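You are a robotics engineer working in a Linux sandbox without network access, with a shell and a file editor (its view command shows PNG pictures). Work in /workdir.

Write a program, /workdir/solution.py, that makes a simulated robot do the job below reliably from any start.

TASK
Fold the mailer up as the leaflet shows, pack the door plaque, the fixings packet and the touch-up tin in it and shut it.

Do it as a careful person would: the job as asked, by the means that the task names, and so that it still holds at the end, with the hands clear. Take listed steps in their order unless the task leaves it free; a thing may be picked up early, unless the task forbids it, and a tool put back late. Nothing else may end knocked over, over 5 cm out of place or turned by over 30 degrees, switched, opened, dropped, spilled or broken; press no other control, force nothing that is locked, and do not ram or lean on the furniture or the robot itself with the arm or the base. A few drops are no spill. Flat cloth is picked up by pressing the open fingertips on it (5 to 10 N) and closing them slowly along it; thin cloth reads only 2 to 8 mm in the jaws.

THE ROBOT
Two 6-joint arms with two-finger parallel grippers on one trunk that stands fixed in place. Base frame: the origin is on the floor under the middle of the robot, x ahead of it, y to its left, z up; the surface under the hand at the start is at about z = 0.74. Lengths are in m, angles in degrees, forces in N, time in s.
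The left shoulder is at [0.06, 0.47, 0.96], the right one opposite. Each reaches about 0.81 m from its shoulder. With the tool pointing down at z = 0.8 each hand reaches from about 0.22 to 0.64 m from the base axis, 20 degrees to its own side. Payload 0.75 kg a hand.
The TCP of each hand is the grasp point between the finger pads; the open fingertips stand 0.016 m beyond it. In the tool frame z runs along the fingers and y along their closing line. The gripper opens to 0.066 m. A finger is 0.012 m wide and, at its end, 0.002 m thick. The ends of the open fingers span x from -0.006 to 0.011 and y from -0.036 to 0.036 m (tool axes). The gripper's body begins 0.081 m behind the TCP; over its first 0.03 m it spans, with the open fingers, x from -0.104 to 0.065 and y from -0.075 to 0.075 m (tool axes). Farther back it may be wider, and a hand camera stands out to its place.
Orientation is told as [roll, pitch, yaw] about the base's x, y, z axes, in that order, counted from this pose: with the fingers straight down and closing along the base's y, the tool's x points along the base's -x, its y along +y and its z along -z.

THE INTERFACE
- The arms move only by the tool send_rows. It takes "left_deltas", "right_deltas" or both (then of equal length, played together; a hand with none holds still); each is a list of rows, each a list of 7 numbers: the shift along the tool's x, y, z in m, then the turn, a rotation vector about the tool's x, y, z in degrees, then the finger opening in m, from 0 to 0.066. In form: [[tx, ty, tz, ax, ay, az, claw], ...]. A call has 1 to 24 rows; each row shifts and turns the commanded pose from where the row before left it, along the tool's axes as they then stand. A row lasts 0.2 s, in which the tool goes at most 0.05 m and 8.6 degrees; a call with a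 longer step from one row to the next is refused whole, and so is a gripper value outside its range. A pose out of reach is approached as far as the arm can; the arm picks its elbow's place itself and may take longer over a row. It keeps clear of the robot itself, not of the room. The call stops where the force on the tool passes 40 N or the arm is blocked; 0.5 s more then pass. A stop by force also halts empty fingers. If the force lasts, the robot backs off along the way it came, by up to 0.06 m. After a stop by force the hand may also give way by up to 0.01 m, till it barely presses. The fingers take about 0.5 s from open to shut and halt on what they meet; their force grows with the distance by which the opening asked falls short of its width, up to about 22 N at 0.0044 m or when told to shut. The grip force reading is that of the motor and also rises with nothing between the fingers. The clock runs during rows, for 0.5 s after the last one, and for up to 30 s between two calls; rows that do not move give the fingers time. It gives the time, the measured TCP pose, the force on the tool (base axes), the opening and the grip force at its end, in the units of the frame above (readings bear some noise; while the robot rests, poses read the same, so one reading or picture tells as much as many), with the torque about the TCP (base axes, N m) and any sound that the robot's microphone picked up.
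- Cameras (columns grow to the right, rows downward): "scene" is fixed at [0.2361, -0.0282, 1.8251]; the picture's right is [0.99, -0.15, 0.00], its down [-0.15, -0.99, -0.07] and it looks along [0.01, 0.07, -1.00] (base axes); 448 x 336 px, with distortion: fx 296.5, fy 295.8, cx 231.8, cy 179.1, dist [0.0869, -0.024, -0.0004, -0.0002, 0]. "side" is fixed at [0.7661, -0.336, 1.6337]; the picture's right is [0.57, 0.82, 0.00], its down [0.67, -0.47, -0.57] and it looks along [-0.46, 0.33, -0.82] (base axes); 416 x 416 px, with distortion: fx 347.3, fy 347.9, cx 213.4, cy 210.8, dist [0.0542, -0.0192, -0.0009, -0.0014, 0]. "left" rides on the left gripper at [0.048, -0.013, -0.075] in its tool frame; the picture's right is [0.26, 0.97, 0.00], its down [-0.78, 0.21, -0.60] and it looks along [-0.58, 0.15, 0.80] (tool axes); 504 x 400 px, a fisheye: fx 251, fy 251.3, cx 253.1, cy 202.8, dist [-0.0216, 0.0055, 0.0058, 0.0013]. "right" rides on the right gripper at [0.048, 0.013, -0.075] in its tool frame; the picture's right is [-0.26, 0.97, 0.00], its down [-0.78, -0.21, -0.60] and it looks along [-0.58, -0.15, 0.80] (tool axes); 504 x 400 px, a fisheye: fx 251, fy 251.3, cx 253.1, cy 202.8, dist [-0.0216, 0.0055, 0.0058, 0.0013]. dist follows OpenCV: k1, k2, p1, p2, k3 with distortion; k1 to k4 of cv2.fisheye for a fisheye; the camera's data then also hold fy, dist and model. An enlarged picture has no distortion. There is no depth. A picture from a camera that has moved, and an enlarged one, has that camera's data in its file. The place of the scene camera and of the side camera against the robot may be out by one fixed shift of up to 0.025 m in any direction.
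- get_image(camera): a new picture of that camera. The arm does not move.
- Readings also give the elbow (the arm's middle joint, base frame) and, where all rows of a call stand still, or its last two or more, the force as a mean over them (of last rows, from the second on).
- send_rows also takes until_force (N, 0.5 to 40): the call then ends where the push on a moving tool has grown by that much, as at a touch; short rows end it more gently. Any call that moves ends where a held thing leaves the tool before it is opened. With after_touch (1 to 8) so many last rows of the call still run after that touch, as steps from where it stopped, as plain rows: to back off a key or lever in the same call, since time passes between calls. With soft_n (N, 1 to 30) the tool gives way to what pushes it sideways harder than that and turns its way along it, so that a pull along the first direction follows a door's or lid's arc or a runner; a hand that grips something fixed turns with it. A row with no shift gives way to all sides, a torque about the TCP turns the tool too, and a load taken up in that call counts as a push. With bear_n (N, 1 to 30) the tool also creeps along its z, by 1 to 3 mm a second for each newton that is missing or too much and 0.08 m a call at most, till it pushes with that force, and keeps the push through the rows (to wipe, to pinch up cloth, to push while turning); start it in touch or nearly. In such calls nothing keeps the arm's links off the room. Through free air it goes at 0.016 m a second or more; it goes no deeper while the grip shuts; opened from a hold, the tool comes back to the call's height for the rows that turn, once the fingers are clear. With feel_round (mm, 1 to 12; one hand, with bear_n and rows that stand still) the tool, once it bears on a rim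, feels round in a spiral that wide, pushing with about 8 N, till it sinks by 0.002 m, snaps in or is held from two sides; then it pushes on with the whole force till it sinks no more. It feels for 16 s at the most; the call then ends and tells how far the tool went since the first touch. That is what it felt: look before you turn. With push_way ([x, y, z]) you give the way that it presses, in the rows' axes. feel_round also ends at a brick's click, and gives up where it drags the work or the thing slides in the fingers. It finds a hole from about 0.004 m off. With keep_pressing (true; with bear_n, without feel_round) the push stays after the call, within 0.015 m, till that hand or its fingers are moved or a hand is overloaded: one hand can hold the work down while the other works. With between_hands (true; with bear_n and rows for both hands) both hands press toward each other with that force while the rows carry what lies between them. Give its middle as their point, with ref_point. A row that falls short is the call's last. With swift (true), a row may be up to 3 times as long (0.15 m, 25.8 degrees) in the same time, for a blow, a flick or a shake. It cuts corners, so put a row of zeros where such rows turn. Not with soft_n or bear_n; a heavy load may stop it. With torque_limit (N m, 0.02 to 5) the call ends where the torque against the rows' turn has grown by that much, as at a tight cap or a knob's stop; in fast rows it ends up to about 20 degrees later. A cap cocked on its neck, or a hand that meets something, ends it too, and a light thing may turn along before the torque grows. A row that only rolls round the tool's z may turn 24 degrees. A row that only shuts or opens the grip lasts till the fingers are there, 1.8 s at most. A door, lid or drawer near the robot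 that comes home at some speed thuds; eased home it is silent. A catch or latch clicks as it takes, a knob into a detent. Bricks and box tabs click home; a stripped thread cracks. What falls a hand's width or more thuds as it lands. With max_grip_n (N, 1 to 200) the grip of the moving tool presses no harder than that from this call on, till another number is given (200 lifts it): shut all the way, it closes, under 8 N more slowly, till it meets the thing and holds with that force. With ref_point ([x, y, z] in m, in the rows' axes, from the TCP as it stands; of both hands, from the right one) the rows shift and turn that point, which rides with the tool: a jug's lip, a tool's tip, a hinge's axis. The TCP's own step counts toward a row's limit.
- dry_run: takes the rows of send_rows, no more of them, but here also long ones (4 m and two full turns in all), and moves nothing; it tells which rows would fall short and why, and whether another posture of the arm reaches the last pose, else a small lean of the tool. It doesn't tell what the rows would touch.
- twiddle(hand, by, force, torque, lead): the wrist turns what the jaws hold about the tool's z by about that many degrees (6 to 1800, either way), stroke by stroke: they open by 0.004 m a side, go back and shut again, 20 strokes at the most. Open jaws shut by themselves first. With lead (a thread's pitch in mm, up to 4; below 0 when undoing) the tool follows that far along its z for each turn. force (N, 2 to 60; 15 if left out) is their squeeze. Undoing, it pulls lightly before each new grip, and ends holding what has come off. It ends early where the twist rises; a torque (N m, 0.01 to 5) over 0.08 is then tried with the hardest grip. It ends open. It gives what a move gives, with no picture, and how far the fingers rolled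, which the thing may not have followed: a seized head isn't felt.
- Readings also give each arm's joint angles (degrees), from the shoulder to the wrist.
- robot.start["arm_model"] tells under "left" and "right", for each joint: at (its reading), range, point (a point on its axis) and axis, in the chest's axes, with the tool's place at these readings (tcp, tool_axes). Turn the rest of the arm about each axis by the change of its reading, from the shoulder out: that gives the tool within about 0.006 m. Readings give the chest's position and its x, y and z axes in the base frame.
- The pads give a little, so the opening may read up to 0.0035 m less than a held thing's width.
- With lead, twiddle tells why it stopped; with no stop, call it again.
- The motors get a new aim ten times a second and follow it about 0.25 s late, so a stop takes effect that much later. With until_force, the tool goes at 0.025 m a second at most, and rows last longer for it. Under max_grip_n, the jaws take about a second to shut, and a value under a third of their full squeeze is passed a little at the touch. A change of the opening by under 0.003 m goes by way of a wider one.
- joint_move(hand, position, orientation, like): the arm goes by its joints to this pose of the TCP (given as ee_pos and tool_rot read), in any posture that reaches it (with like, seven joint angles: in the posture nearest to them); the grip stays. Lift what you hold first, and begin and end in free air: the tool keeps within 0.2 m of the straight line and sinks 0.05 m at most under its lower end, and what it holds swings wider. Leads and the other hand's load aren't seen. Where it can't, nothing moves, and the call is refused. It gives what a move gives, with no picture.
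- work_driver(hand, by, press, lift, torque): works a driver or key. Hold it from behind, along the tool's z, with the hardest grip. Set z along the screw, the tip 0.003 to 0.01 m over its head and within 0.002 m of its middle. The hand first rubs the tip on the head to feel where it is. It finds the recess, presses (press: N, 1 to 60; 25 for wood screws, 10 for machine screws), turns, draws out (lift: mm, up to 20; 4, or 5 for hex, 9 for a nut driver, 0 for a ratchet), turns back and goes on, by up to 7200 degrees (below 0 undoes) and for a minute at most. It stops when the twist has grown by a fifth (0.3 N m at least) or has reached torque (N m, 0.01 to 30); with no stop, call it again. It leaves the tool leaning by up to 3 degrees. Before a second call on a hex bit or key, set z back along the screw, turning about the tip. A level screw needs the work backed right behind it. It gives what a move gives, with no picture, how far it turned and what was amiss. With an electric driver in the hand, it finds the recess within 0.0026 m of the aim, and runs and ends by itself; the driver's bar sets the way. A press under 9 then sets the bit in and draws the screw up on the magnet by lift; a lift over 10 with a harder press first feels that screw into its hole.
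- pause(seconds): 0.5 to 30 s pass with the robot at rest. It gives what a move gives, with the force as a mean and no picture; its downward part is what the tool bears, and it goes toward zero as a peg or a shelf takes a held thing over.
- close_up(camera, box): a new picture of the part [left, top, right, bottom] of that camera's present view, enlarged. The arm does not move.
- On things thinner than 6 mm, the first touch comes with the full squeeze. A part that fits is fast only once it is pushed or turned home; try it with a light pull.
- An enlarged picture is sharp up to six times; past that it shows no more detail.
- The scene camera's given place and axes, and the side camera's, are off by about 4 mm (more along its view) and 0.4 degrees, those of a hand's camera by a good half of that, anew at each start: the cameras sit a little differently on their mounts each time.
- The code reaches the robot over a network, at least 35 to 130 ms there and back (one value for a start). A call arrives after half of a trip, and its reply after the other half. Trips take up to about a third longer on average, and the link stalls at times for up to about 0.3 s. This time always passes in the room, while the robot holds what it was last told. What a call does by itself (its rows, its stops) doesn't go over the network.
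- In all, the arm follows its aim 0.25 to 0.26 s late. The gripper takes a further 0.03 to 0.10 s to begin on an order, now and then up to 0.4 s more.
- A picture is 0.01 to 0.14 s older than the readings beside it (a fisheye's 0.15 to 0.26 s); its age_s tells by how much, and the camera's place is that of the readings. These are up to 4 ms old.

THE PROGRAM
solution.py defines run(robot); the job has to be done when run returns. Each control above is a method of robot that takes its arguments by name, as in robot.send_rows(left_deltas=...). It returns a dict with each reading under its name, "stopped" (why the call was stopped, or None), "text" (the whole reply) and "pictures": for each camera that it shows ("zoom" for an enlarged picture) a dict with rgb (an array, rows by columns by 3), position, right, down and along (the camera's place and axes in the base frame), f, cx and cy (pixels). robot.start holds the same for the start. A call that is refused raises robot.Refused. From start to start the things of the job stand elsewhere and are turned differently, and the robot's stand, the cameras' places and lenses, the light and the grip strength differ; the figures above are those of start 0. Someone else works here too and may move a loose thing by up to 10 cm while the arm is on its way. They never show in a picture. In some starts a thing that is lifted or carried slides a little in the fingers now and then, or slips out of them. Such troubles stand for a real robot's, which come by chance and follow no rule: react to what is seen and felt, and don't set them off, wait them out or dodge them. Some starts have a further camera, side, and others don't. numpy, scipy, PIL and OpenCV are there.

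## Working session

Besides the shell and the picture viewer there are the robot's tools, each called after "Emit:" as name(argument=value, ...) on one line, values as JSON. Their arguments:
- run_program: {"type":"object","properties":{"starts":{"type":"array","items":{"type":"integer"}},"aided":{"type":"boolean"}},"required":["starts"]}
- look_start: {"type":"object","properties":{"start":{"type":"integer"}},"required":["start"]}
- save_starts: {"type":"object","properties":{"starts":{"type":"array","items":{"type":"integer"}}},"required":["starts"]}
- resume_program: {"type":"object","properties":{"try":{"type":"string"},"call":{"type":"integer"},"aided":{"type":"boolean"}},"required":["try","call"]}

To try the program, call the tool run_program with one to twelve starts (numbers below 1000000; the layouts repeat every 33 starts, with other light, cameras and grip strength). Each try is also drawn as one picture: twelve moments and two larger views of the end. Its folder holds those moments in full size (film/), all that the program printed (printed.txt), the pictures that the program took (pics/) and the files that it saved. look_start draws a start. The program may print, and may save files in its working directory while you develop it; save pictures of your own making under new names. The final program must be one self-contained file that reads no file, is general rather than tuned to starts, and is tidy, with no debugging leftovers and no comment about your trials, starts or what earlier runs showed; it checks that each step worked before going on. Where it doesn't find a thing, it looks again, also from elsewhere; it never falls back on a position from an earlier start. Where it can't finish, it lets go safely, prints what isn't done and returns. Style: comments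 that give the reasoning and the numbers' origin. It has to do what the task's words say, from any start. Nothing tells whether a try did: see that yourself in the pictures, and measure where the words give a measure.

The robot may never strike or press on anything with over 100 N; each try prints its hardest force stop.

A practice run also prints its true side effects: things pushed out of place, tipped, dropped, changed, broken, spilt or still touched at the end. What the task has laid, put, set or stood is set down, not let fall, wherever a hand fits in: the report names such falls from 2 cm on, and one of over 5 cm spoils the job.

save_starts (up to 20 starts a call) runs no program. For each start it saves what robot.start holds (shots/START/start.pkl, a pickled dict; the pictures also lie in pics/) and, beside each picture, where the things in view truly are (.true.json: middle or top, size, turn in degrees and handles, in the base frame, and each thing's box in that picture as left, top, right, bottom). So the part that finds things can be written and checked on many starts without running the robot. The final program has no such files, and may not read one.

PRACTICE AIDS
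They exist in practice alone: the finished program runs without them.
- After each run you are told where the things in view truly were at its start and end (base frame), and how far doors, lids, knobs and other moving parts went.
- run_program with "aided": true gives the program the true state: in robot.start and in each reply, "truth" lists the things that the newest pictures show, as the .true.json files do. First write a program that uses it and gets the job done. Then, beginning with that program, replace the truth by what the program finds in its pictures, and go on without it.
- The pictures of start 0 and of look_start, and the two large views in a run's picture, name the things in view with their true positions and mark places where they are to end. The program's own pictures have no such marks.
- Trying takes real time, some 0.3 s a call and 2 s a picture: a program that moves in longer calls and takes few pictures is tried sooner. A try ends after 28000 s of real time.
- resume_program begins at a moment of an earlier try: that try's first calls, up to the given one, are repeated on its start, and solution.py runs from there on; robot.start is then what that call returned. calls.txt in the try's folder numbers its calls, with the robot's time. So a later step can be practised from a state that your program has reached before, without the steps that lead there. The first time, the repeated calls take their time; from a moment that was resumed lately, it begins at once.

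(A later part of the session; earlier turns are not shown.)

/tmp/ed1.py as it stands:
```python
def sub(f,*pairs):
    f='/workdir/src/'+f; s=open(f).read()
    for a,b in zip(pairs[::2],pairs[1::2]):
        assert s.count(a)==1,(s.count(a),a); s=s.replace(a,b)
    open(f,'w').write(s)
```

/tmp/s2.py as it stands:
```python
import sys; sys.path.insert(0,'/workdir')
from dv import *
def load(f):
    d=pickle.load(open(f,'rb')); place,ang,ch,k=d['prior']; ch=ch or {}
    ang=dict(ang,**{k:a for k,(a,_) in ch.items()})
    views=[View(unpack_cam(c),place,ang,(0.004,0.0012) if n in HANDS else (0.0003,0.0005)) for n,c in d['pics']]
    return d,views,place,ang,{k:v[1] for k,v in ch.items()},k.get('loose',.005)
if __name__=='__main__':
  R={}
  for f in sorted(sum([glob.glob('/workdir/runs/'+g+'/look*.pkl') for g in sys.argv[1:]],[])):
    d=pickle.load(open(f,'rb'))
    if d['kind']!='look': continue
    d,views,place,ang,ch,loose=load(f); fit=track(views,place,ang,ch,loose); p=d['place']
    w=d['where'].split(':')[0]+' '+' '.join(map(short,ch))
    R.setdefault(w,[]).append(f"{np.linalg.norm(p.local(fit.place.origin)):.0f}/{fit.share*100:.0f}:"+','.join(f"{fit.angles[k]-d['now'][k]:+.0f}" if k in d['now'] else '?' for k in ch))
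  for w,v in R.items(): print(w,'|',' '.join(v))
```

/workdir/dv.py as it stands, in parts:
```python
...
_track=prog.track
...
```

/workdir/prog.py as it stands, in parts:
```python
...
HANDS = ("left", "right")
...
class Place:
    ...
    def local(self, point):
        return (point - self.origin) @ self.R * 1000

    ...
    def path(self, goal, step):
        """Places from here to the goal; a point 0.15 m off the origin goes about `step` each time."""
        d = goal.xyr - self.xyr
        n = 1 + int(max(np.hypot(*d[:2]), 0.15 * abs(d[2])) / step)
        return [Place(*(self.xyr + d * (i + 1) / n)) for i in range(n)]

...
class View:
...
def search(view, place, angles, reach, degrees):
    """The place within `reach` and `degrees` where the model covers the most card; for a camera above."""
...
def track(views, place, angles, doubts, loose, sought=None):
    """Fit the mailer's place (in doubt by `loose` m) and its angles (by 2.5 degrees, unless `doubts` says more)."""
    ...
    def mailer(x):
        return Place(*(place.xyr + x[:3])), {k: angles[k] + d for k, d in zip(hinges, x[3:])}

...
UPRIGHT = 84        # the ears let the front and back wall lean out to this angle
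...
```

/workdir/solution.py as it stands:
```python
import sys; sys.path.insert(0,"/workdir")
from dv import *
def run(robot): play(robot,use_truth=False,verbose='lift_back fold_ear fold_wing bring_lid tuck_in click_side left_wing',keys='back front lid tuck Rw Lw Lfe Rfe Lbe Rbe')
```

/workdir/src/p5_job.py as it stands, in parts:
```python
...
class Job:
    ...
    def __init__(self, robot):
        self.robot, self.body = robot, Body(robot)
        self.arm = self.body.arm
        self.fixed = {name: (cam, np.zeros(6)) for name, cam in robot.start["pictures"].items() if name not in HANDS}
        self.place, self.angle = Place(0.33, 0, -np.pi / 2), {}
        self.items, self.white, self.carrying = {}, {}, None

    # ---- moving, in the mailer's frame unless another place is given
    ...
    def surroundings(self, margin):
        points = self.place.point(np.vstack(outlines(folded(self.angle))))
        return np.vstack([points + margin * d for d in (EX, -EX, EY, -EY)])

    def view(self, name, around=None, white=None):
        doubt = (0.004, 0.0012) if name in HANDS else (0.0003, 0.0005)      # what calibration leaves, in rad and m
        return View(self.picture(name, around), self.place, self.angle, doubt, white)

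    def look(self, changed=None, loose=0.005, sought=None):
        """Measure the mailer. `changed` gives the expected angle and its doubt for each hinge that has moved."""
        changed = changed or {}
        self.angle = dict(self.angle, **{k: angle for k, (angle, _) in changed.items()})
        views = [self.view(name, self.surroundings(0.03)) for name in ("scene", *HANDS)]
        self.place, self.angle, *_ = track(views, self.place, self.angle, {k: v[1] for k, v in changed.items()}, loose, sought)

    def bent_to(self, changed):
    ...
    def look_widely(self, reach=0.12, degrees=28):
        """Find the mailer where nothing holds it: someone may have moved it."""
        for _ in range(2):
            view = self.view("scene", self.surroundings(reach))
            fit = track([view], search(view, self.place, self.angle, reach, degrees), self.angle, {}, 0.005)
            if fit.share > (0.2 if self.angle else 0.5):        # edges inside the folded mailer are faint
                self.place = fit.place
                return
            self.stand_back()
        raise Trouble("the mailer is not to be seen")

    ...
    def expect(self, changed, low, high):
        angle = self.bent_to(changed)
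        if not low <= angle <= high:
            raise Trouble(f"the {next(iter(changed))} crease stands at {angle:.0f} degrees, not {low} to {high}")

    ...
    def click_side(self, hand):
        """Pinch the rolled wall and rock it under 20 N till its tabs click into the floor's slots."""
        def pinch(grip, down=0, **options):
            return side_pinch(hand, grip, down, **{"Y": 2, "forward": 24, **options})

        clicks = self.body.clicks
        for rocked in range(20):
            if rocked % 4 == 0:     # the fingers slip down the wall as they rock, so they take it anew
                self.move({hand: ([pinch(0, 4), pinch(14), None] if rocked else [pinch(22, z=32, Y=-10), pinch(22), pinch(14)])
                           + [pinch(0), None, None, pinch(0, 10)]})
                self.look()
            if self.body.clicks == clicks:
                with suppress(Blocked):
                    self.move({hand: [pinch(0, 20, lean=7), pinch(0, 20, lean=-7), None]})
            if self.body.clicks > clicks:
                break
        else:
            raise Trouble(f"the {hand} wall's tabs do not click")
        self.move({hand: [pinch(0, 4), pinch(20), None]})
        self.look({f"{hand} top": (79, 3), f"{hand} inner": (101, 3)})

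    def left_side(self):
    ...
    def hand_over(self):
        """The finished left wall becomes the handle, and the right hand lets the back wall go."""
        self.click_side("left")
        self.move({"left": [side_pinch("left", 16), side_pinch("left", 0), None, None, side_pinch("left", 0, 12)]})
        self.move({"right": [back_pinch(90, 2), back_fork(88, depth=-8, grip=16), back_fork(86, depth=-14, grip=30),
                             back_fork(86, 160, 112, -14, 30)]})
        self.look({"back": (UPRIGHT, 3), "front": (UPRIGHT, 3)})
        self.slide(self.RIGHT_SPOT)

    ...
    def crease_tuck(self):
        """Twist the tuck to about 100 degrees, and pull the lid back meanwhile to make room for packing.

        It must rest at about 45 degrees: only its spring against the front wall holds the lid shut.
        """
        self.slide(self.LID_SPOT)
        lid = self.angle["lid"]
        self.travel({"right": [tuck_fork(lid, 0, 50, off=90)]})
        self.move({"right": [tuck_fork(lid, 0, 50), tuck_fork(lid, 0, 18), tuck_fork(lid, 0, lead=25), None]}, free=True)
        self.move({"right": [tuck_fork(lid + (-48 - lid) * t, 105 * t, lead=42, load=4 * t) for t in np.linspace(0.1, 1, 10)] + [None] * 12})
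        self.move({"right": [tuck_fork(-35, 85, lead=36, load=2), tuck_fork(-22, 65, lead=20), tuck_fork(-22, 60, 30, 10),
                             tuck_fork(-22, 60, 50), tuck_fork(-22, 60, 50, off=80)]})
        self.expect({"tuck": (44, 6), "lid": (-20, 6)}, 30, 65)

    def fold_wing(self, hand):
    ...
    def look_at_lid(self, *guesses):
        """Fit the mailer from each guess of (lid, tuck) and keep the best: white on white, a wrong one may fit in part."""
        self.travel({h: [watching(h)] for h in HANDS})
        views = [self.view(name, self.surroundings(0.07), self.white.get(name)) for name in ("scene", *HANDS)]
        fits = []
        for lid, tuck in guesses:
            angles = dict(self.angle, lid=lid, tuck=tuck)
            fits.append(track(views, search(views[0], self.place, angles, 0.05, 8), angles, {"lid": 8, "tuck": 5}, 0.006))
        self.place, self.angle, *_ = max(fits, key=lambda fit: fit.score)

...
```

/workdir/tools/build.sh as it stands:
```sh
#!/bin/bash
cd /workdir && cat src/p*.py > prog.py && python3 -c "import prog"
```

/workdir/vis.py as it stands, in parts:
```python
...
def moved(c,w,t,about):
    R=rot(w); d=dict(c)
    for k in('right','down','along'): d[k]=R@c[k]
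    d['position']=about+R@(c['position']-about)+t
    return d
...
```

View /workdir/view/a.png

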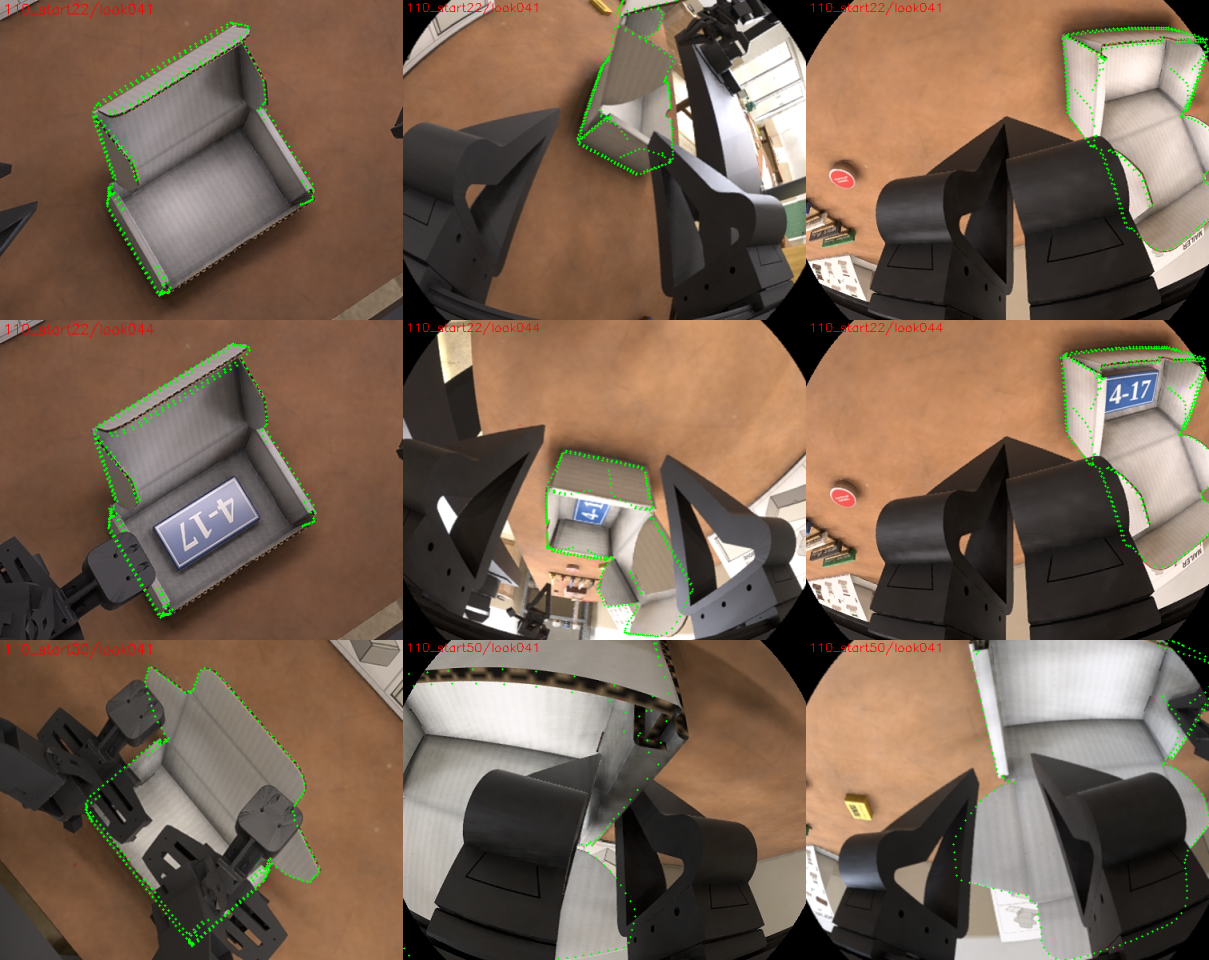

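```bash
cd /workdir; cat > /tmp/s4.py <<'E'
import os; os.environ['OPENBLAS_NUM_THREADS']='1'
import sys; sys.path.insert(0,'/workdir'); sys.path.insert(0,'/tmp')
from dv import *
from s2 import load
import multiprocessing as mp, dv
cv2.setNumThreads(1)
LOCK={'front':(84.5,1),'back':(83.2,.8)}
for h in HANDS: LOCK.update({f'{h} outer':(90,.7),f'{h} top':(83,3),f'{h} inner':(98,3),f'{h} back ear':(90,.5),f'{h} front ear':(90,.5)})
def one(f):
    d=pickle.load(open(f,'rb'))
    if d['kind']!='look' or not d['now'] or 'tuck' not in d['prior'][1]: return None
    d,views,place,ang,ch,loose=load(f); p=d['place']; out=[]; drift=(ang['front'],ang['back'])
    for mode in (0,1):
        if mode: ang=dict(ang,**{k:v[0] for k,v in LOCK.items()}); ch=dict(ch,**{k:v[1] for k,v in LOCK.items()})
        fit=dv._track(views,place,ang,ch,loose,d['prior'][3].get('sought'))
        out.append((p.local(fit.place.origin)[1],fit.score,fit.angles['lid']-d['angles']['lid']))
    return f,d['where'].split(':')[0],drift,out
if __name__=='__main__':
    fs=sorted(glob.glob('/workdir/runs/110_*/look*.pkl'))
    R=[r for r in mp.Pool(2).map(one,fs,1) if r]
    for f,w,mv,(a,b) in R:
        if max(abs(a[0]),abs(b[0]))>2: print(f[14:],w,np.round(mv),np.round(a,1),np.round(b,1))
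    print(len(R),np.std([[r[3][0][0],r[3][1][0]] for r in R],0),np.mean([[r[3][0][0],r[3][1][0]] for r in R],0))
E
time python3 /tmp/s4.py
```

```text
110_start22/look041.pkl left_wing [83. 85.] [ 6.5 93.1 -5.3] [ -0.9 110.1   0.7]
110_start22/look044.pkl pack [77. 90.] [ 8.  60.4 -7.7] [-0.8 87.7 -2.4]
110_start30/look040.pkl fold_wing [84. 88.] [  2.2 132.8  -1.1] [  1.3 128.9   3.1]
110_start30/look041.pkl slide [84. 86.] [  2.3 145.4  -0.5] [  2.1 158.2   3.5]
49 [1.6 0.7] [ 0.4 -0. ]
real	0m39.316s
user	1m16.282s
sys	0m0.232s
```

```bash
cd /workdir; cat > /tmp/c3.py <<'E'
import sys; sys.path.insert(0,'/tmp')
from ed1 import sub
sub('p5_job.py',
'''        self.items, self.white, self.carrying = {}, {}, None
''','''        self.locked = {}        # angle and doubt of the hinges that the folded walls hold
        self.items, self.white, self.carrying = {}, {}, None
''',
'''    def look(self, changed=None, loose=0.005, sought=None):
        """Measure the mailer. `changed` gives the expected angle and its doubt for each hinge that has moved."""
        changed = changed or {}
        self.angle = dict(self.angle, **{k: angle for k, (angle, _) in changed.items()})
        views = [self.view(name, self.surroundings(0.03)) for name in ("scene", *HANDS)]
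        self.place, self.angle, *_ = track(views, self.place, self.angle, {k: v[1] for k, v in changed.items()}, loose, sought)
''','''    def suppose(self, changed):
        """Take these angles and the locked ones for the next fit; gives their doubts."""
        known = {**self.locked, **changed}
        self.angle = dict(self.angle, **{k: angle for k, (angle, _) in known.items()})
        return {k: doubt for k, (_, doubt) in known.items()}

    def look(self, changed=None, loose=0.005, sought=None):
        """Measure the mailer. `changed` gives the expected angle and its doubt for each hinge that has moved."""
        doubts = self.suppose(changed or {})
        views = [self.view(name, self.surroundings(0.03)) for name in ("scene", *HANDS)]
        self.place, self.angle, *_ = track(views, self.place, self.angle, doubts, loose, sought)
''',
'''            view = self.view("scene", self.surroundings(reach))
            fit = track([view], search(view, self.place, self.angle, reach, degrees), self.angle, {}, 0.005)
''','''            view, doubts = self.view("scene", self.surroundings(reach)), self.suppose({})
            fit = track([view], search(view, self.place, self.angle, reach, degrees), self.angle, doubts, 0.005)
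''',
'''        self.look({f"{hand} top": (79, 3), f"{hand} inner": (101, 3)})
''','''        self.locked.update({"front": (84.5, 1), f"{hand} outer": (90, 0.7), f"{hand} top": (83, 3), f"{hand} inner": (98, 3),
                            f"{hand} back ear": (90, 0.5), f"{hand} front ear": (90, 0.5)})
        self.look()
''',
'''self.look({"back": (UPRIGHT, 3), "front": (UPRIGHT, 3)})''','''self.look({"back": (86, 3)})''',
'''        self.expect({"tuck": (44, 6), "lid": (-20, 6)}, 30, 65)
''','''        self.locked["back"] = (83.2, 0.8)       # it was pulled back as far as its ears let it go
        self.expect({"tuck": (46, 7), "lid": (-20, 6)}, 30, 68)
''',
'''            angles = dict(self.angle, lid=lid, tuck=tuck)
            fits.append(track(views, search(views[0], self.place, angles, 0.05, 8), angles, {"lid": 8, "tuck": 5}, 0.006))
''','''            doubts = self.suppose({"lid": (lid, 8), "tuck": (tuck, 5)})
            fits.append(track(views, search(views[0], self.place, self.angle, 0.05, 8), self.angle, doubts, 0.006))
''')
E
python3 /tmp/c3.py; tools/build.sh; for s in 9 22 31; do sed -n '/^== crease_tuck/,/^== right_wing/p' runs/110_start$s/log.txt | cut -c1-200 | sed 's/Lfe=[^ ]* //; s/Rfe=[^ ]* //; s/Rbe=[^ ]* //;s/Lbe=[^ ]* //;s/Lw=[^ ]* //;s/fold_wing//' ; done
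```

```text
== crease_tuck 265
    :1637 412s L[-88.1   5.2  33.1] e[0,2,3] g8.8 F[-3,1,27] R[178.1  35.5 161.5] e[-8,-93,60] g39.8 F[-3,12,-7] front=86.8 back=83.1 Rw=-3.3 lid=-24.2  [359,2]-92.0
    :1637 417s L[-88.1   5.1  33. ] e[0,2,3] g8.8 F[-2,1,27] R[188.3  73.7 130.7] e[3,-53,27] g39.8 F[2,-14,3] Rw=-3.3 front=86.8 back=83.2 lid=-24.2  [359,2]-92.0
    :1637 420s L[-88.    5.3  32.9] e[0,3,3] g8.8 F[-2,2,27] R[184.1 129.   99.7] e[1,-1,-7] g39.8 F[3,-16,5] Rw=-3.3 front=86.8 back=83.2 lid=-24.2  [359,2]
    :1639 422s L[-88.    5.3  32.9] e[0,3,3] g8.8 F[-2,2,27] R[127.9 122.4  89.7] e[-1,-3,-8] g39.8 F[6,-14,5] Rw=-3.3 front=86.8 back=83.2 lid=-24.2  [358,2
    :1640 427s L[-88.7   4.9  32.7] e[0,2,3] g8.7 F[-3,0,28] R[ 53.   87.4 114.4] e[0,1,-6] g10.7 F[8,-12,5] Rw=22.2 lid=-5.5 front=86.8 back=83.5 t1 [357,2]
    :1640 428s L[-88.6   4.9  32.7] e[0,2,3] g8.7 F[-2,2,29] R[ 52.8  87.5 114.4] e[0,1,-6] g10.7 F[8,-10,5] Rw=22.2 lid=-5.5 front=86.8 back=83.5 t1 [357,2]
    :1642 431s L[-86.4   3.   32. ] e[2,0,2] g8.9 F[-1,1,26] R[175.3  94.7 130.7] e[1,-3,-2] g50.1 F[0,-3,5] Rw=19.6 front=86.8 back=83.6 lid=-8.6 t1 [350,0]
#39 :1643 431s moved[1,-11,-5] err[-0.1  0.9  0.3] TILT1 Li=92(+8) Lt=88(-9) Rw=20(+1) lid=-9(-5) sh0.57/106@-13,49
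    :1639 434s L[-87.7   6.3  32. ] e[2,0,2] g8.8 F[-1,1,27] R[129.8 115.7 106.8] e[1,-1,-4] g40.3 F[7,-11,5] Rw=19.6 front=86.7 back=83.6 lid=-8.6 t1 [350,0
    :1640 439s L[-88.1   6.3  31.7] e[2,0,2] g8.8 F[-1,0,27] R[ 55.2  76.5 123.1] e[2,2,-2] g10.8 F[10,-10,5] Rw=165.2 lid=-12.4 tuck=45.2 t1 [351,0]-96.0
    :1640 440s L[-88.1   6.3  31.7] e[2,0,2] g8.8 F[-1,0,27] R[ 55.   76.7 123.2] e[2,2,-2] g10.8 F[9,-8,5] Rw=165.2 lid=-12.4 tuck=45.2 t1 [351,0]-96.0
    :1642 443s L[-87.9   6.2  31.7] e[2,0,2] g8.8 F[-1,0,27] R[175.1  81.5 142.6] e[1,0,3] g49.9 F[-5,12,-8] front=86.7 back=83.6 Rw=92.5 lid=-13.4 t1 [351,0]-96.0
#40 :1643 443s moved[0,0,1] err[-0.2  0.6  0. ] TILT1 Li=92(+9) Lt=89(-10) Rw=92(+0) lid=-13(-1) sh0.57/123@-15,46
#41 slide:1600 448s moved[-1,2,2] err[ 0.3  0.6 -0.2] TILT1 Li=92(+9) Lt=89(-10) sh0.43/74
== right_wing 288
== crease_tuck 248
    :1637 403s L[-88.6   6.6  33.3] e[0,1,3] g8.5 F[0,1,25] R[179.7  34.3 162. ] e[-6,-90,55] g39.7 F[-3,12,-6] front=83.3 back=82.3 Rw=-1.8 lid=-21.1  [360,-1]-89.0
    :1637 408s L[-88.6   6.6  33.5] e[0,1,4] g8.5 F[-1,1,24] R[188.3  74.5 134.2] e[3,-49,25] g39.7 F[1,-13,3] Rw=-1.8 front=83.3 back=82.3 lid=-21.1  [360,-1]-89.0
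    :1637 411s L[-88.6   6.6  33.5] e[0,1,4] g8.5 F[-1,2,24] R[183.5 127.  107.1] e[0,0,-5] g39.7 F[0,-13,4] Rw=-1.8 front=83.3 back=82.3 lid=-21.1  [359,-1]
    :1639 412s L[-88.6   6.6  33.5] e[0,1,4] g8.5 F[0,1,24] R[125.2 119.3  96.4] e[-3,-3,-6] g39.7 F[5,-12,5] Rw=-1.8 front=83.3 back=82.3  [359,-1]-90.0
    :1640 418s L[-88.9   6.4  33.1] e[0,0,3] g8.0 F[0,2,23] R[ 51.2  81.  117.9] e[-2,-1,-4] g14.6 F[5,-5,4] Rw=161.3 lid=-21.3 tuck=60 front=83.3 t1 [358,-1]-90.0
    :1640 420s L[-88.8   6.3  33.1] e[0,0,3] g8.0 F[0,2,24] R[ 50.3  81.2 117.7] e[-3,-1,-5] g9.1 F[1,-1,2] Rw=170.6 lid=-18.8 tuck=59.9 t1 [358,-1]-90.0
    :1642 423s L[-88.6   6.2  33.1] e[0,0,3] g8.0 F[-1,2,24] R[175.4  91.7 134.1] e[1,0,-1] g50.2 F[0,-12,4] front=83.3 back=82.5 Rw=96 lid=-21.5  [358,-1]-9
#36 :1643 423s moved[1,-2,-1] err[-0.7  0.6  0.4] Rw=96(-1) lid=-22(-0) sh0.58/93@-22,62
#37 slide:1600 428s moved[0,-2,-1] err[-0.5 -0.   0.3] sh0.56/89
== right_wing 264
== crease_tuck 234
    :1637 370s L[-89.7   9.6  31.7] e[0,-2,2] g8.4 F[-2,2,27] R[177.3  33.3 162.4] e[-9,-92,56] g40.2 F[-3,14,-7] back=83.1 front=85.5 Rw=-2 lid=-20.8  [358,-3]-90.0
    :1637 375s L[-89.7   9.4  31.6] e[0,-2,2] g8.4 F[0,3,27] R[186.7  73.9 136.7] e[1,-49,29] g40.2 F[3,-15,4] Rw=-2 back=83.1 front=85.5 lid=-20.8  [358,-3]-90.0
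    :1637 378s L[-89.6   9.4  31.6] e[0,-2,2] g8.4 F[-2,3,27] R[182.6 124.8 108.7] e[-1,-2,-3] g40.2 F[2,-17,5] Rw=-2 back=83.1 front=85.5 lid=-20.8  [358,-3
    :1639 379s L[-89.6   9.4  31.6] e[0,-2,2] g8.4 F[-2,2,27] R[125.8 121.7  97.1] e[-3,-1,-5] g40.2 F[7,-17,6] Rw=-2 back=83.1 front=85.5 lid=-20.8  [358,-3
    :1640 384s L[-90.2   8.9  31.2] e[-1,-3,1] g8.4 F[-2,1,27] R[ 51.1  83.6 120. ] e[-2,1,-2] g11.3 F[7,-8,4] Rw=165.1 lid=-22.5 tuck=55.9 back=83.3 t2 [357,-3]-90
    :1640 386s L[-90.2   8.9  31.2] e[-1,-3,1] g8.4 F[-2,2,28] R[ 51.   83.7 120. ] e[-2,1,-2] g11.3 F[7,-8,4] Rw=165.1 lid=-22.5 tuck=55.9 back=83.3 t2 [357,-3]-90
    :1642 388s L[-89.9   8.7  31.1] e[-1,-3,1] g8.4 F[-1,2,27] R[173.8  90.9 136.1] e[0,-2,1] g49.9 F[3,-16,4] back=83.3 front=85.5 Rw=92.1 lid=-22.5 t1 [357,-3]-90.0
#33 :1643 388s moved[-2,-1,-1] err[0.8 0.2 0.4] TILT1 Li=93(+8) Lt=88(-9) Rw=92(+3) lid=-22(-1) sh0.48/65@-24,56
#34 slide:1600 393s moved[-1,0,-1] err[ 0.8 -0.1 -0.1] Li=93(+8) Lt=88(-8) sh0.51/88
== right_wing 250
```

```bash
cd /workdir; grep -h -E "left the tool|thud" runs/110_*/log.txt runs/105_*/log.txt | grep -v roll_side | cut -c1-170; sed -n '/^== left_wing/,/^== pack_items/p' runs/110_start31/log.txt | cut -c1-160; grep -n -B2 -A6 -E "set_aside|pack:" runs/110_start50/log.txt | grep -v '^[0-9]*-    ' | head -40 | cut -c1-160; cat runs/110_start31/printed.txt
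```

```text
   >> fold_ear:1532 244.1 ['stopped in row 24 (left hand): the held thing left the tool; the commanded pose is now the measured one']
   >> pack:1393 523.2 ['stopped in row 24 (right hand): the held thing left the tool; the commanded pose is now the measured one']
   >> set_aside:1363 39.8 ['stopped in row 3 (left hand): the held thing left the tool; the commanded pose is now the measured one']
   >> fold_ear:1532 240.2 ['stopped in row 24 (left hand): the held thing left the tool; the commanded pose is now the measured one']
   >> crease_tuck:1596 397.2 ['stopped in row 3 (right hand): the held thing left the tool; the commanded pose is now the measured one']
== left_wing 272
#39 plaque left [303,353,88] 0.62 [-1.1 -2.7 -0.8]
#40 follow_mailer:1190 462s moved[-1,1,0] err[-0.3 -0.5 -0.1] Lt=86(-9) Li=93(+7) sh0.52/83
#41 pack:1402 475s moved[-1,0,0] err[ 0.6 -1.1 -0.2] Lt=86(-10) Li=93(+7) sh0.38/50
#42 packet right [390,-437,59] 0.74 [0.2 0.7 0.3]
#43 follow_mailer:1190 491s moved[-1,1,0] err[-0.6 -0.6 -0.2] Lt=86(-10) Li=93(+7) sh0.50/72
#44 pack:1402 505s moved[-1,1,0] err[ 0.6 -0.6 -0.1] Lt=86(-11) Li=93(+7) sh0.42/89
#45 up tin right [503,-401,5] 0.79 [-0.2  0.4  0. ]
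   >> pack:1393 523.2 ['stopped in row 24 (right hand): the held thing left the tool; the commanded pose is now the measured one']
#46 follow_mailer:1190 526s moved[-1,1,0] err[ 0.2  0.7 -0.1] Lt=86(-11) Li=93(+7) sh0.56/70
#47 up tin scene [430,-326,0] 0.81 [3.9 0.6 0. ]
#48 up tin right [427,-326,2] 0.77 [0.4 0.6 0. ]
#49 follow_mailer:1190 554s moved[-1,1,0] err[0.4 3.1 0.1] Li=93(+7) sh0.49/51
#50 pack:1402 568s moved[5,-2,2] err[-1.3  0.3 -0.1] Ro=90(-5) Rbe=89(+7) sh0.46/66
== pack_items 349
145-#50 follow_mailer:1190 533s moved[-1,0,0] err[-0.3  6.1 -0.5] Rfe=89(+7) sh0.61/103
146-#51 follow_mailer:1194 533s moved[0,-6,0] err[ 1.  -0.8 -0.1] Rfe=89(+7) sh0.47/68
147:#52 pack:1402 548s moved[-1,1,0] err[ 0.7  0.1 -0.1] Rfe=89(+7) sh0.53/107
148-#53 packet right [497,-362,150] 0.83 [2.4 0.6 0.2]
149-#54 follow_mailer:1190 564s moved[-1,0,0] err[-0.7  6.3 -0.6] Rfe=89(+7) sh0.65/114
150-#55 follow_mailer:1194 564s moved[1,-6,1] err[ 0.6  0.6 -0.1] Rfe=89(+7) Rbe=89(-7) sh0.58/92
151:#56 pack:1402 579s moved[-1,-1,0] err[ 0.7 -0.2  0. ] Rfe=89(+7) Rbe=89(-7) sh0.54/101
152-#57 up tin right [389,-442,1] 0.80 [1.7 0.2 0. ]
153-#58 follow_mailer:1190 601s moved[-1,0,0] err[ 0.5  5.9 -0.1] Rfe=89(+7) Rbe=89(-7) sh0.56/77
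154-#59 follow_mailer:1194 601s moved[0,-6,0] err[ 0.9  1.  -0.1] Rfe=89(+9) Rbe=89(-8) sh0.60/86
155:#60 pack:1402 616s moved[0,-1,0] err[ 0.5  0.7 -0.2] Rfe=89(+10) Rbe=89(-8) sh0.58/99
156-== pack_items 385
157-#61 shut_lid:1721 622s moved[0,-1,0] err[ 0.5 -0.3 -0.1] Lt=82(-5) Rfe=89(+10) Rbe=89(-8) sh0.66/143@-23,46
ok
```

```bash
cd /workdir; wc -l src/*.py prog.py; cat tools/go.sh; cat dv.py; ls runs | tail -20
```

```text
   388 src/p1_base.py
   377 src/p2_sight.py
    77 src/p3_items.py
   263 src/p4_poses.py
   739 src/p5_job.py
  1844 prog.py
  3688 total
#!/bin/bash
# usage: go.sh "python kwargs for play"
cd /workdir; tools/build.sh || exit 1
printf 'import sys; sys.path.insert(0,"/workdir")\nfrom dv import *\ndef run(robot): play(robot,%s)\n' "$1" > solution.py; python3 -c "import solution"
"""development wrapper: logs estimates against the truth, saves pictures and checkpoints"""
import sys,os,glob,pickle,time,traceback,inspect; sys.path.insert(0,'/workdir')
import prog
from prog import *
np.set_printoptions(precision=1,suppress=True,linewidth=220)
NAME={'front wall':'front','back wall':'back','lid':'lid','tuck flap':'tuck'}
for h in HANDS:
    for a,b in(('outer wall','outer'),('wall top','top'),('inner wall','inner'),('back ear','back ear'),('front ear','front ear'),('lid wing','wing')): NAME[f'{h} {a}']=f'{h} {b}'
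def short(k): return k if ' ' not in k else k[0].upper()+''.join(w[0] for w in k.split()[1:])
LOC=pickle.load(open('/workdir/cache/loc.pkl','rb'))
OLD={'front':'front','back':'back','lid':'lid','tuck':'tuck'}
for h,n in(('left','L'),('right','R')):
    for a,b in(('outer','outer'),('top','top'),('inner','inner'),('back ear','earB'),('front ear','earF'),('wing','wing')): OLD[f'{h} {a}']=b+n
def tang(T): return {NAME[n[7:]]:t['now'] for n,t in T.items() if 'now' in t}
def tplace(T,last):
    now=tang(T); F=folded(dict(last,**now)); A,W=[],[]
    if 'mailer' in T: A.append([0,0]); W.append(T['mailer']['centre'][:2])
    for n,t in T.items():
        if 'now' not in t: continue
        k=NAME[n[7:]]; j=k; ok=True
        while PANELS[j].parent: ok&=j in now; j=PANELS[j].parent
        if ok:
            for p,w in zip(LOC[OLD[k]],(t['centre'],t['pivot'])): A.append((F[k][0]@p+F[k][1])[:2]); W.append(w[:2])
    if not A or (len(A)<=3 and 'mailer' not in T): return None
    A=np.array(A)/1000; W=np.array(W); a,w=A-A.mean(0),W-W.mean(0)
    yaw=np.arctan2(np.sum(a[:,0]*w[:,1]-a[:,1]*w[:,0]),np.sum(a*w)) if len(A)>3 else np.radians(T['mailer']['yaw'])
    return Place(*(W.mean(0)-rot([0,0,yaw])[:2,:2]@A.mean(0)),yaw)
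class Spy:
    def __init__(s,robot,n=0): s.__dict__.update(r=robot,n=n,start=robot.start,Refused=robot.Refused,T={},reply=None,wall={},now=0)
    def __getattr__(s,k):
        f=getattr(s.r,k)
        def g(**a):
            s.n+=1; t=time.time(); r=s.reply=f(**a); s.wall[k]=s.wall.get(k,0)+time.time()-t
            s.now=r.get('time',s.now)
            if k in('get_image','close_up'): s.T.update({t['name']:t for t in r.get('truth',[])})
            x=[l[:110] for l in r['text'].split('\n') if l.startswith(('stopped','heard')) or 'out of reach' in l]
            if x: print('   >>',where(),s.now,x)
            s.live={t['name']:t for t in r.get('truth',[])}
            return r
        return g
def where():
    f=[x for x in inspect.stack(0) if x.filename.endswith('prog.py') and x.function not in('move','travel','send','go_on','<lambda>','<listcomp>','look','view','picture','look_widely','look_at_lid','settle','pause','bent_to','expect')]
    return f'{f[0].function}:{f[0].lineno}' if f else ''
def pack_cam(c): return dict(c,rgb=cv2.imencode('.png',c['rgb'])[1])
def unpack_cam(c): return dict(c,rgb=cv2.imdecode(c['rgb'],1))
VERBOSE={}
_take=Body.take
def take(b,reply):
    _take(b,reply); j=VERBOSE.get('job'); w=where()
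    if j and any(w.startswith(k) for k in VERBOSE['in']):
        o=f'    {w} {reply["time"]:.0f}s'
        for h,a in b.arm.items():
            if h[0].upper() in VERBOSE['hands']:
                p,g=j.place.own(a.pose),j.place.own(a.goal); f=VERBOSE['finger']
                tip=p.p+p.R@(1000*TIP+[0,f*p.grip*500,0])
                o+=f' {h[0].upper()}{np.round(tip,1)} e{ints(p.p-g.p)} g{p.grip*1000:.1f} F{ints(np.array(reply[h+"_wrist_force"])@j.place.R)}'
        now=tang(b.robot.live); m=b.robot.live.get('mailer',{})
        print(o,' '.join(f'{short(k)}={v:g}' for k,v in now.items() if short(k) in VERBOSE['keys']),f't{m["tilt"]}' if m.get('tilt') else '',(ints(np.array(m['centre'][:2])*1000)+str(m['yaw'])) if m else '')
    return reply
Body.take=take
FITS=[]
_track=prog.track
def track_(*a,**k):
    f=_track(*a,**k); FITS.append(f'sh{f.share:.2f}/{f.score:.0f}'+(f'@{f.angles["lid"]:.0f},{f.angles.get("tuck",0):.0f}' if 'lid' in a[3] else '')); return f
prog.track=track_
class Dev(Job):
    def look_at_lid(s,*g):
        s.robot.T.clear(); prior=(s.place,dict(s.angle),dict(lid=0,tuck=0),g); Job.look_at_lid(s,*g); s.record('lid',prior,3)
    def bring_lid_forward(s): Job.bring_lid_forward(s); save(s,'bring_lid_forward')
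    use_truth=False; count=0; gauge=None; last={}; keep=True
    def picture(s,name,around=None):
        c=Job.picture(s,name,around); s.pics=getattr(s,'pics',[])[-3:]+[(name,pack_cam(c))]; return c
    def truth(s):
        T=s.robot.T; s.last=dict(s.last,**tang(T)); p=tplace(T,s.last)
        if p is None: return None
        if s.gauge is None: return p
        a,b=s.gauge; return Place(*b.point(a.local(p.origin))[:2],p.yaw+b.yaw-a.yaw)
    def record(s,kind,prior,n):
        s.count+=1; p=s.truth(); now=tang(s.robot.T); o=f'#{s.count} {where()} {s.robot.now:.0f}s'
        if p:
            o+=f' moved{ints(np.r_[prior[0].local(p.origin)[:2],np.degrees(p.yaw-prior[0].yaw)])} err{np.r_[p.local(s.place.origin)[:2],np.degrees(s.place.yaw-p.yaw)]}'
            t=s.robot.T.get('mailer',{}).get('tilt'); o+=f' TILT{t}' if t else ''
            ch=prior[2] or {}
            o+=' '+' '.join(f'{short(k)}={v:.0f}({s.angle.get(k,0)-v:+.0f})' for k,v in now.items() if k in ch or abs(s.angle.get(k,0)-v)>5 or abs(v-prior[1].get(k,0))>5)
            if s.keep: pickle.dump(dict(kind=kind,where=where(),prior=prior,pics=s.pics[-n:],place=p,angles=dict(s.last),now=now,tilt=t,white=getattr(s,'white',None),arms={h:(a.q,a.opening,a.pose) for h,a in s.arm.items()}),open(f'look{s.count:03d}.pkl','wb'))
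            if s.use_truth and s.gauge:
                s.place=p; s.angle=dict(s.angle,**{k:v for k,v in now.items() if k in s.angle})
        else:
            o+=f' at{ints(s.place.xyr*[1000,1000,57.3])} '+' '.join(f'{short(k)}={s.angle[k]:.0f}' for k in prior[2] or {})
            if s.keep: pickle.dump(dict(kind=kind,where=where(),prior=prior,pics=s.pics[-n:],place=s.place,angles=dict(s.angle),now={},tilt=0,white=getattr(s,'white',None)),open(f'look{s.count:03d}.pkl','wb'))
        print(o,' '.join(FITS)); FITS.clear()
    def look(s,changed=None,**k):
        s.robot.T.clear(); prior=(s.place,dict(s.angle),changed,k); Job.look(s,changed,**k); s.record('look',prior,len(k.get('cameras','abc')))
    def look_widely(s,*a):
        s.robot.T.clear(); prior=(s.place,dict(s.angle),None,a); r=Job.look_widely(s,*a); s.record('wide',prior,1); return r
    def calibrate(s):
        ok=Job.calibrate(s); s.gauge=None; p=s.truth()
        if ok:
            print('gauge',p and (s.place.xyr-p.xyr)*[1000,1000,57.3],'scene',s.fixed['scene'][1]*np.repeat([57.3,1000],3))
            for h,a in s.arm.items(): print(' ',h,np.degrees(a.errors[:6]),a.errors[6:9]*1e3)
            s.gauge=p and (p,s.place)
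        return ok
    def spot_item(s,item,views,*a,**k):
        r=Job.spot_item(s,item,views,*a,**k); t=s.robot.T.get(item.name); e=''; s.count+=1; p=None
        if t and s.gauge:
            g,b=s.gauge; p=Place(*b.point(g.local(np.array(t['centre'])))[:2],np.radians(t['yaw'])+b.yaw-g.yaw)
            if r[0]: e=(r[0].xyr-p.xyr)*[1000,1000,57.3]; e[2]=(e[2]+90)%180-90 if item.length>46 else 0
        if s.keep: pickle.dump(dict(kind='item',item=item,args=a,pics=s.pics[-1:],place=s.place,angles=dict(s.angle),truth=p,white=getattr(s,'white',None)),open(f'item{s.count:03d}.pkl','wb'))
        print(f'#{s.count}',item.name[-6:],s.pics[-1][0],r[0] and ints(r[0].xyr*[1000,1000,57.3]),f'{r[1]:.2f}',e); return r
def ints(v): return str(np.round(v).astype(int).tolist()).replace(' ','')
def save(j,name):
    spy=j.robot; j.robot=j.body.robot=None; pickle.dump((j,spy.n,spy.start),open(f'ck_{name}.pkl','wb')); j.robot=j.body.robot=spy; print(f'== {name} {spy.n}')
def whites(resume):
    if not resume: return {}
    d=[pickle.load(open(f,'rb')) for f in sorted(glob.glob('/workdir/runs/%s*/look*.pkl'%resume))]; d=[x for x in d if x['kind']=='look'][0]
    return {n:View(unpack_cam(c),d['place'],d['angles'],(0,0)).white for n,c in d['pics'] if n in HANDS}
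def play(robot,first=None,last=None,resume=None,use_truth=False,verbose='',hands='LR',finger=0,keys='',patch=None):
    names=' '.join(n for _,n in STEPS).split(); out=sys.stdout; sys.stdout=open('log.txt','w',1); end='ok'
    if resume:
        j,n,start=pickle.load(open(glob.glob('/workdir/runs/%s*/ck_%s.pkl'%(resume if isinstance(resume,str) else '%03d_'%resume,first))[0],'rb')); j.robot=j.body.robot=Spy(robot,n); j.robot.start=start; names=names[names.index(first.replace('bring_lid_forward','pack_items'))+1:]
    else: j=Dev(Spy(robot))
    j.white=getattr(j,'white',None) or whites(resume); j.carrying=getattr(j,'carrying',None); j.body.just_moved=True
    j.use_truth=use_truth; t=time.time(); VERBOSE.update({'job':j,'in':verbose.split(),'hands':hands,'finger':finger,'keys':keys.split()})
    if patch: sys.stdout=out; return patch(j)
    try:
        for n in names:
            getattr(j,n)(); save(j,n)
            if n==last: break
    except Exception as e:
        end=f'FAILED in {n}: {e!r}'; print('FAILED',repr(e)); print(''.join(traceback.format_tb(e.__traceback__)[1:5]))
        for c in('scene',)+HANDS: j.picture(c,j.surroundings(.08))
    print('wall',round(time.time()-t),{k:round(v) for k,v in j.robot.wall.items()})

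    sys.stdout=out; print(end)
105_start30
105_start31
105_start8
105_start9
106_start3
107_start3
108_start3
109_start31
110_start22
110_start30
110_start31
110_start33
110_start38
110_start40
110_start41
110_start45
110_start47
110_start50
110_start61
110_start9
```

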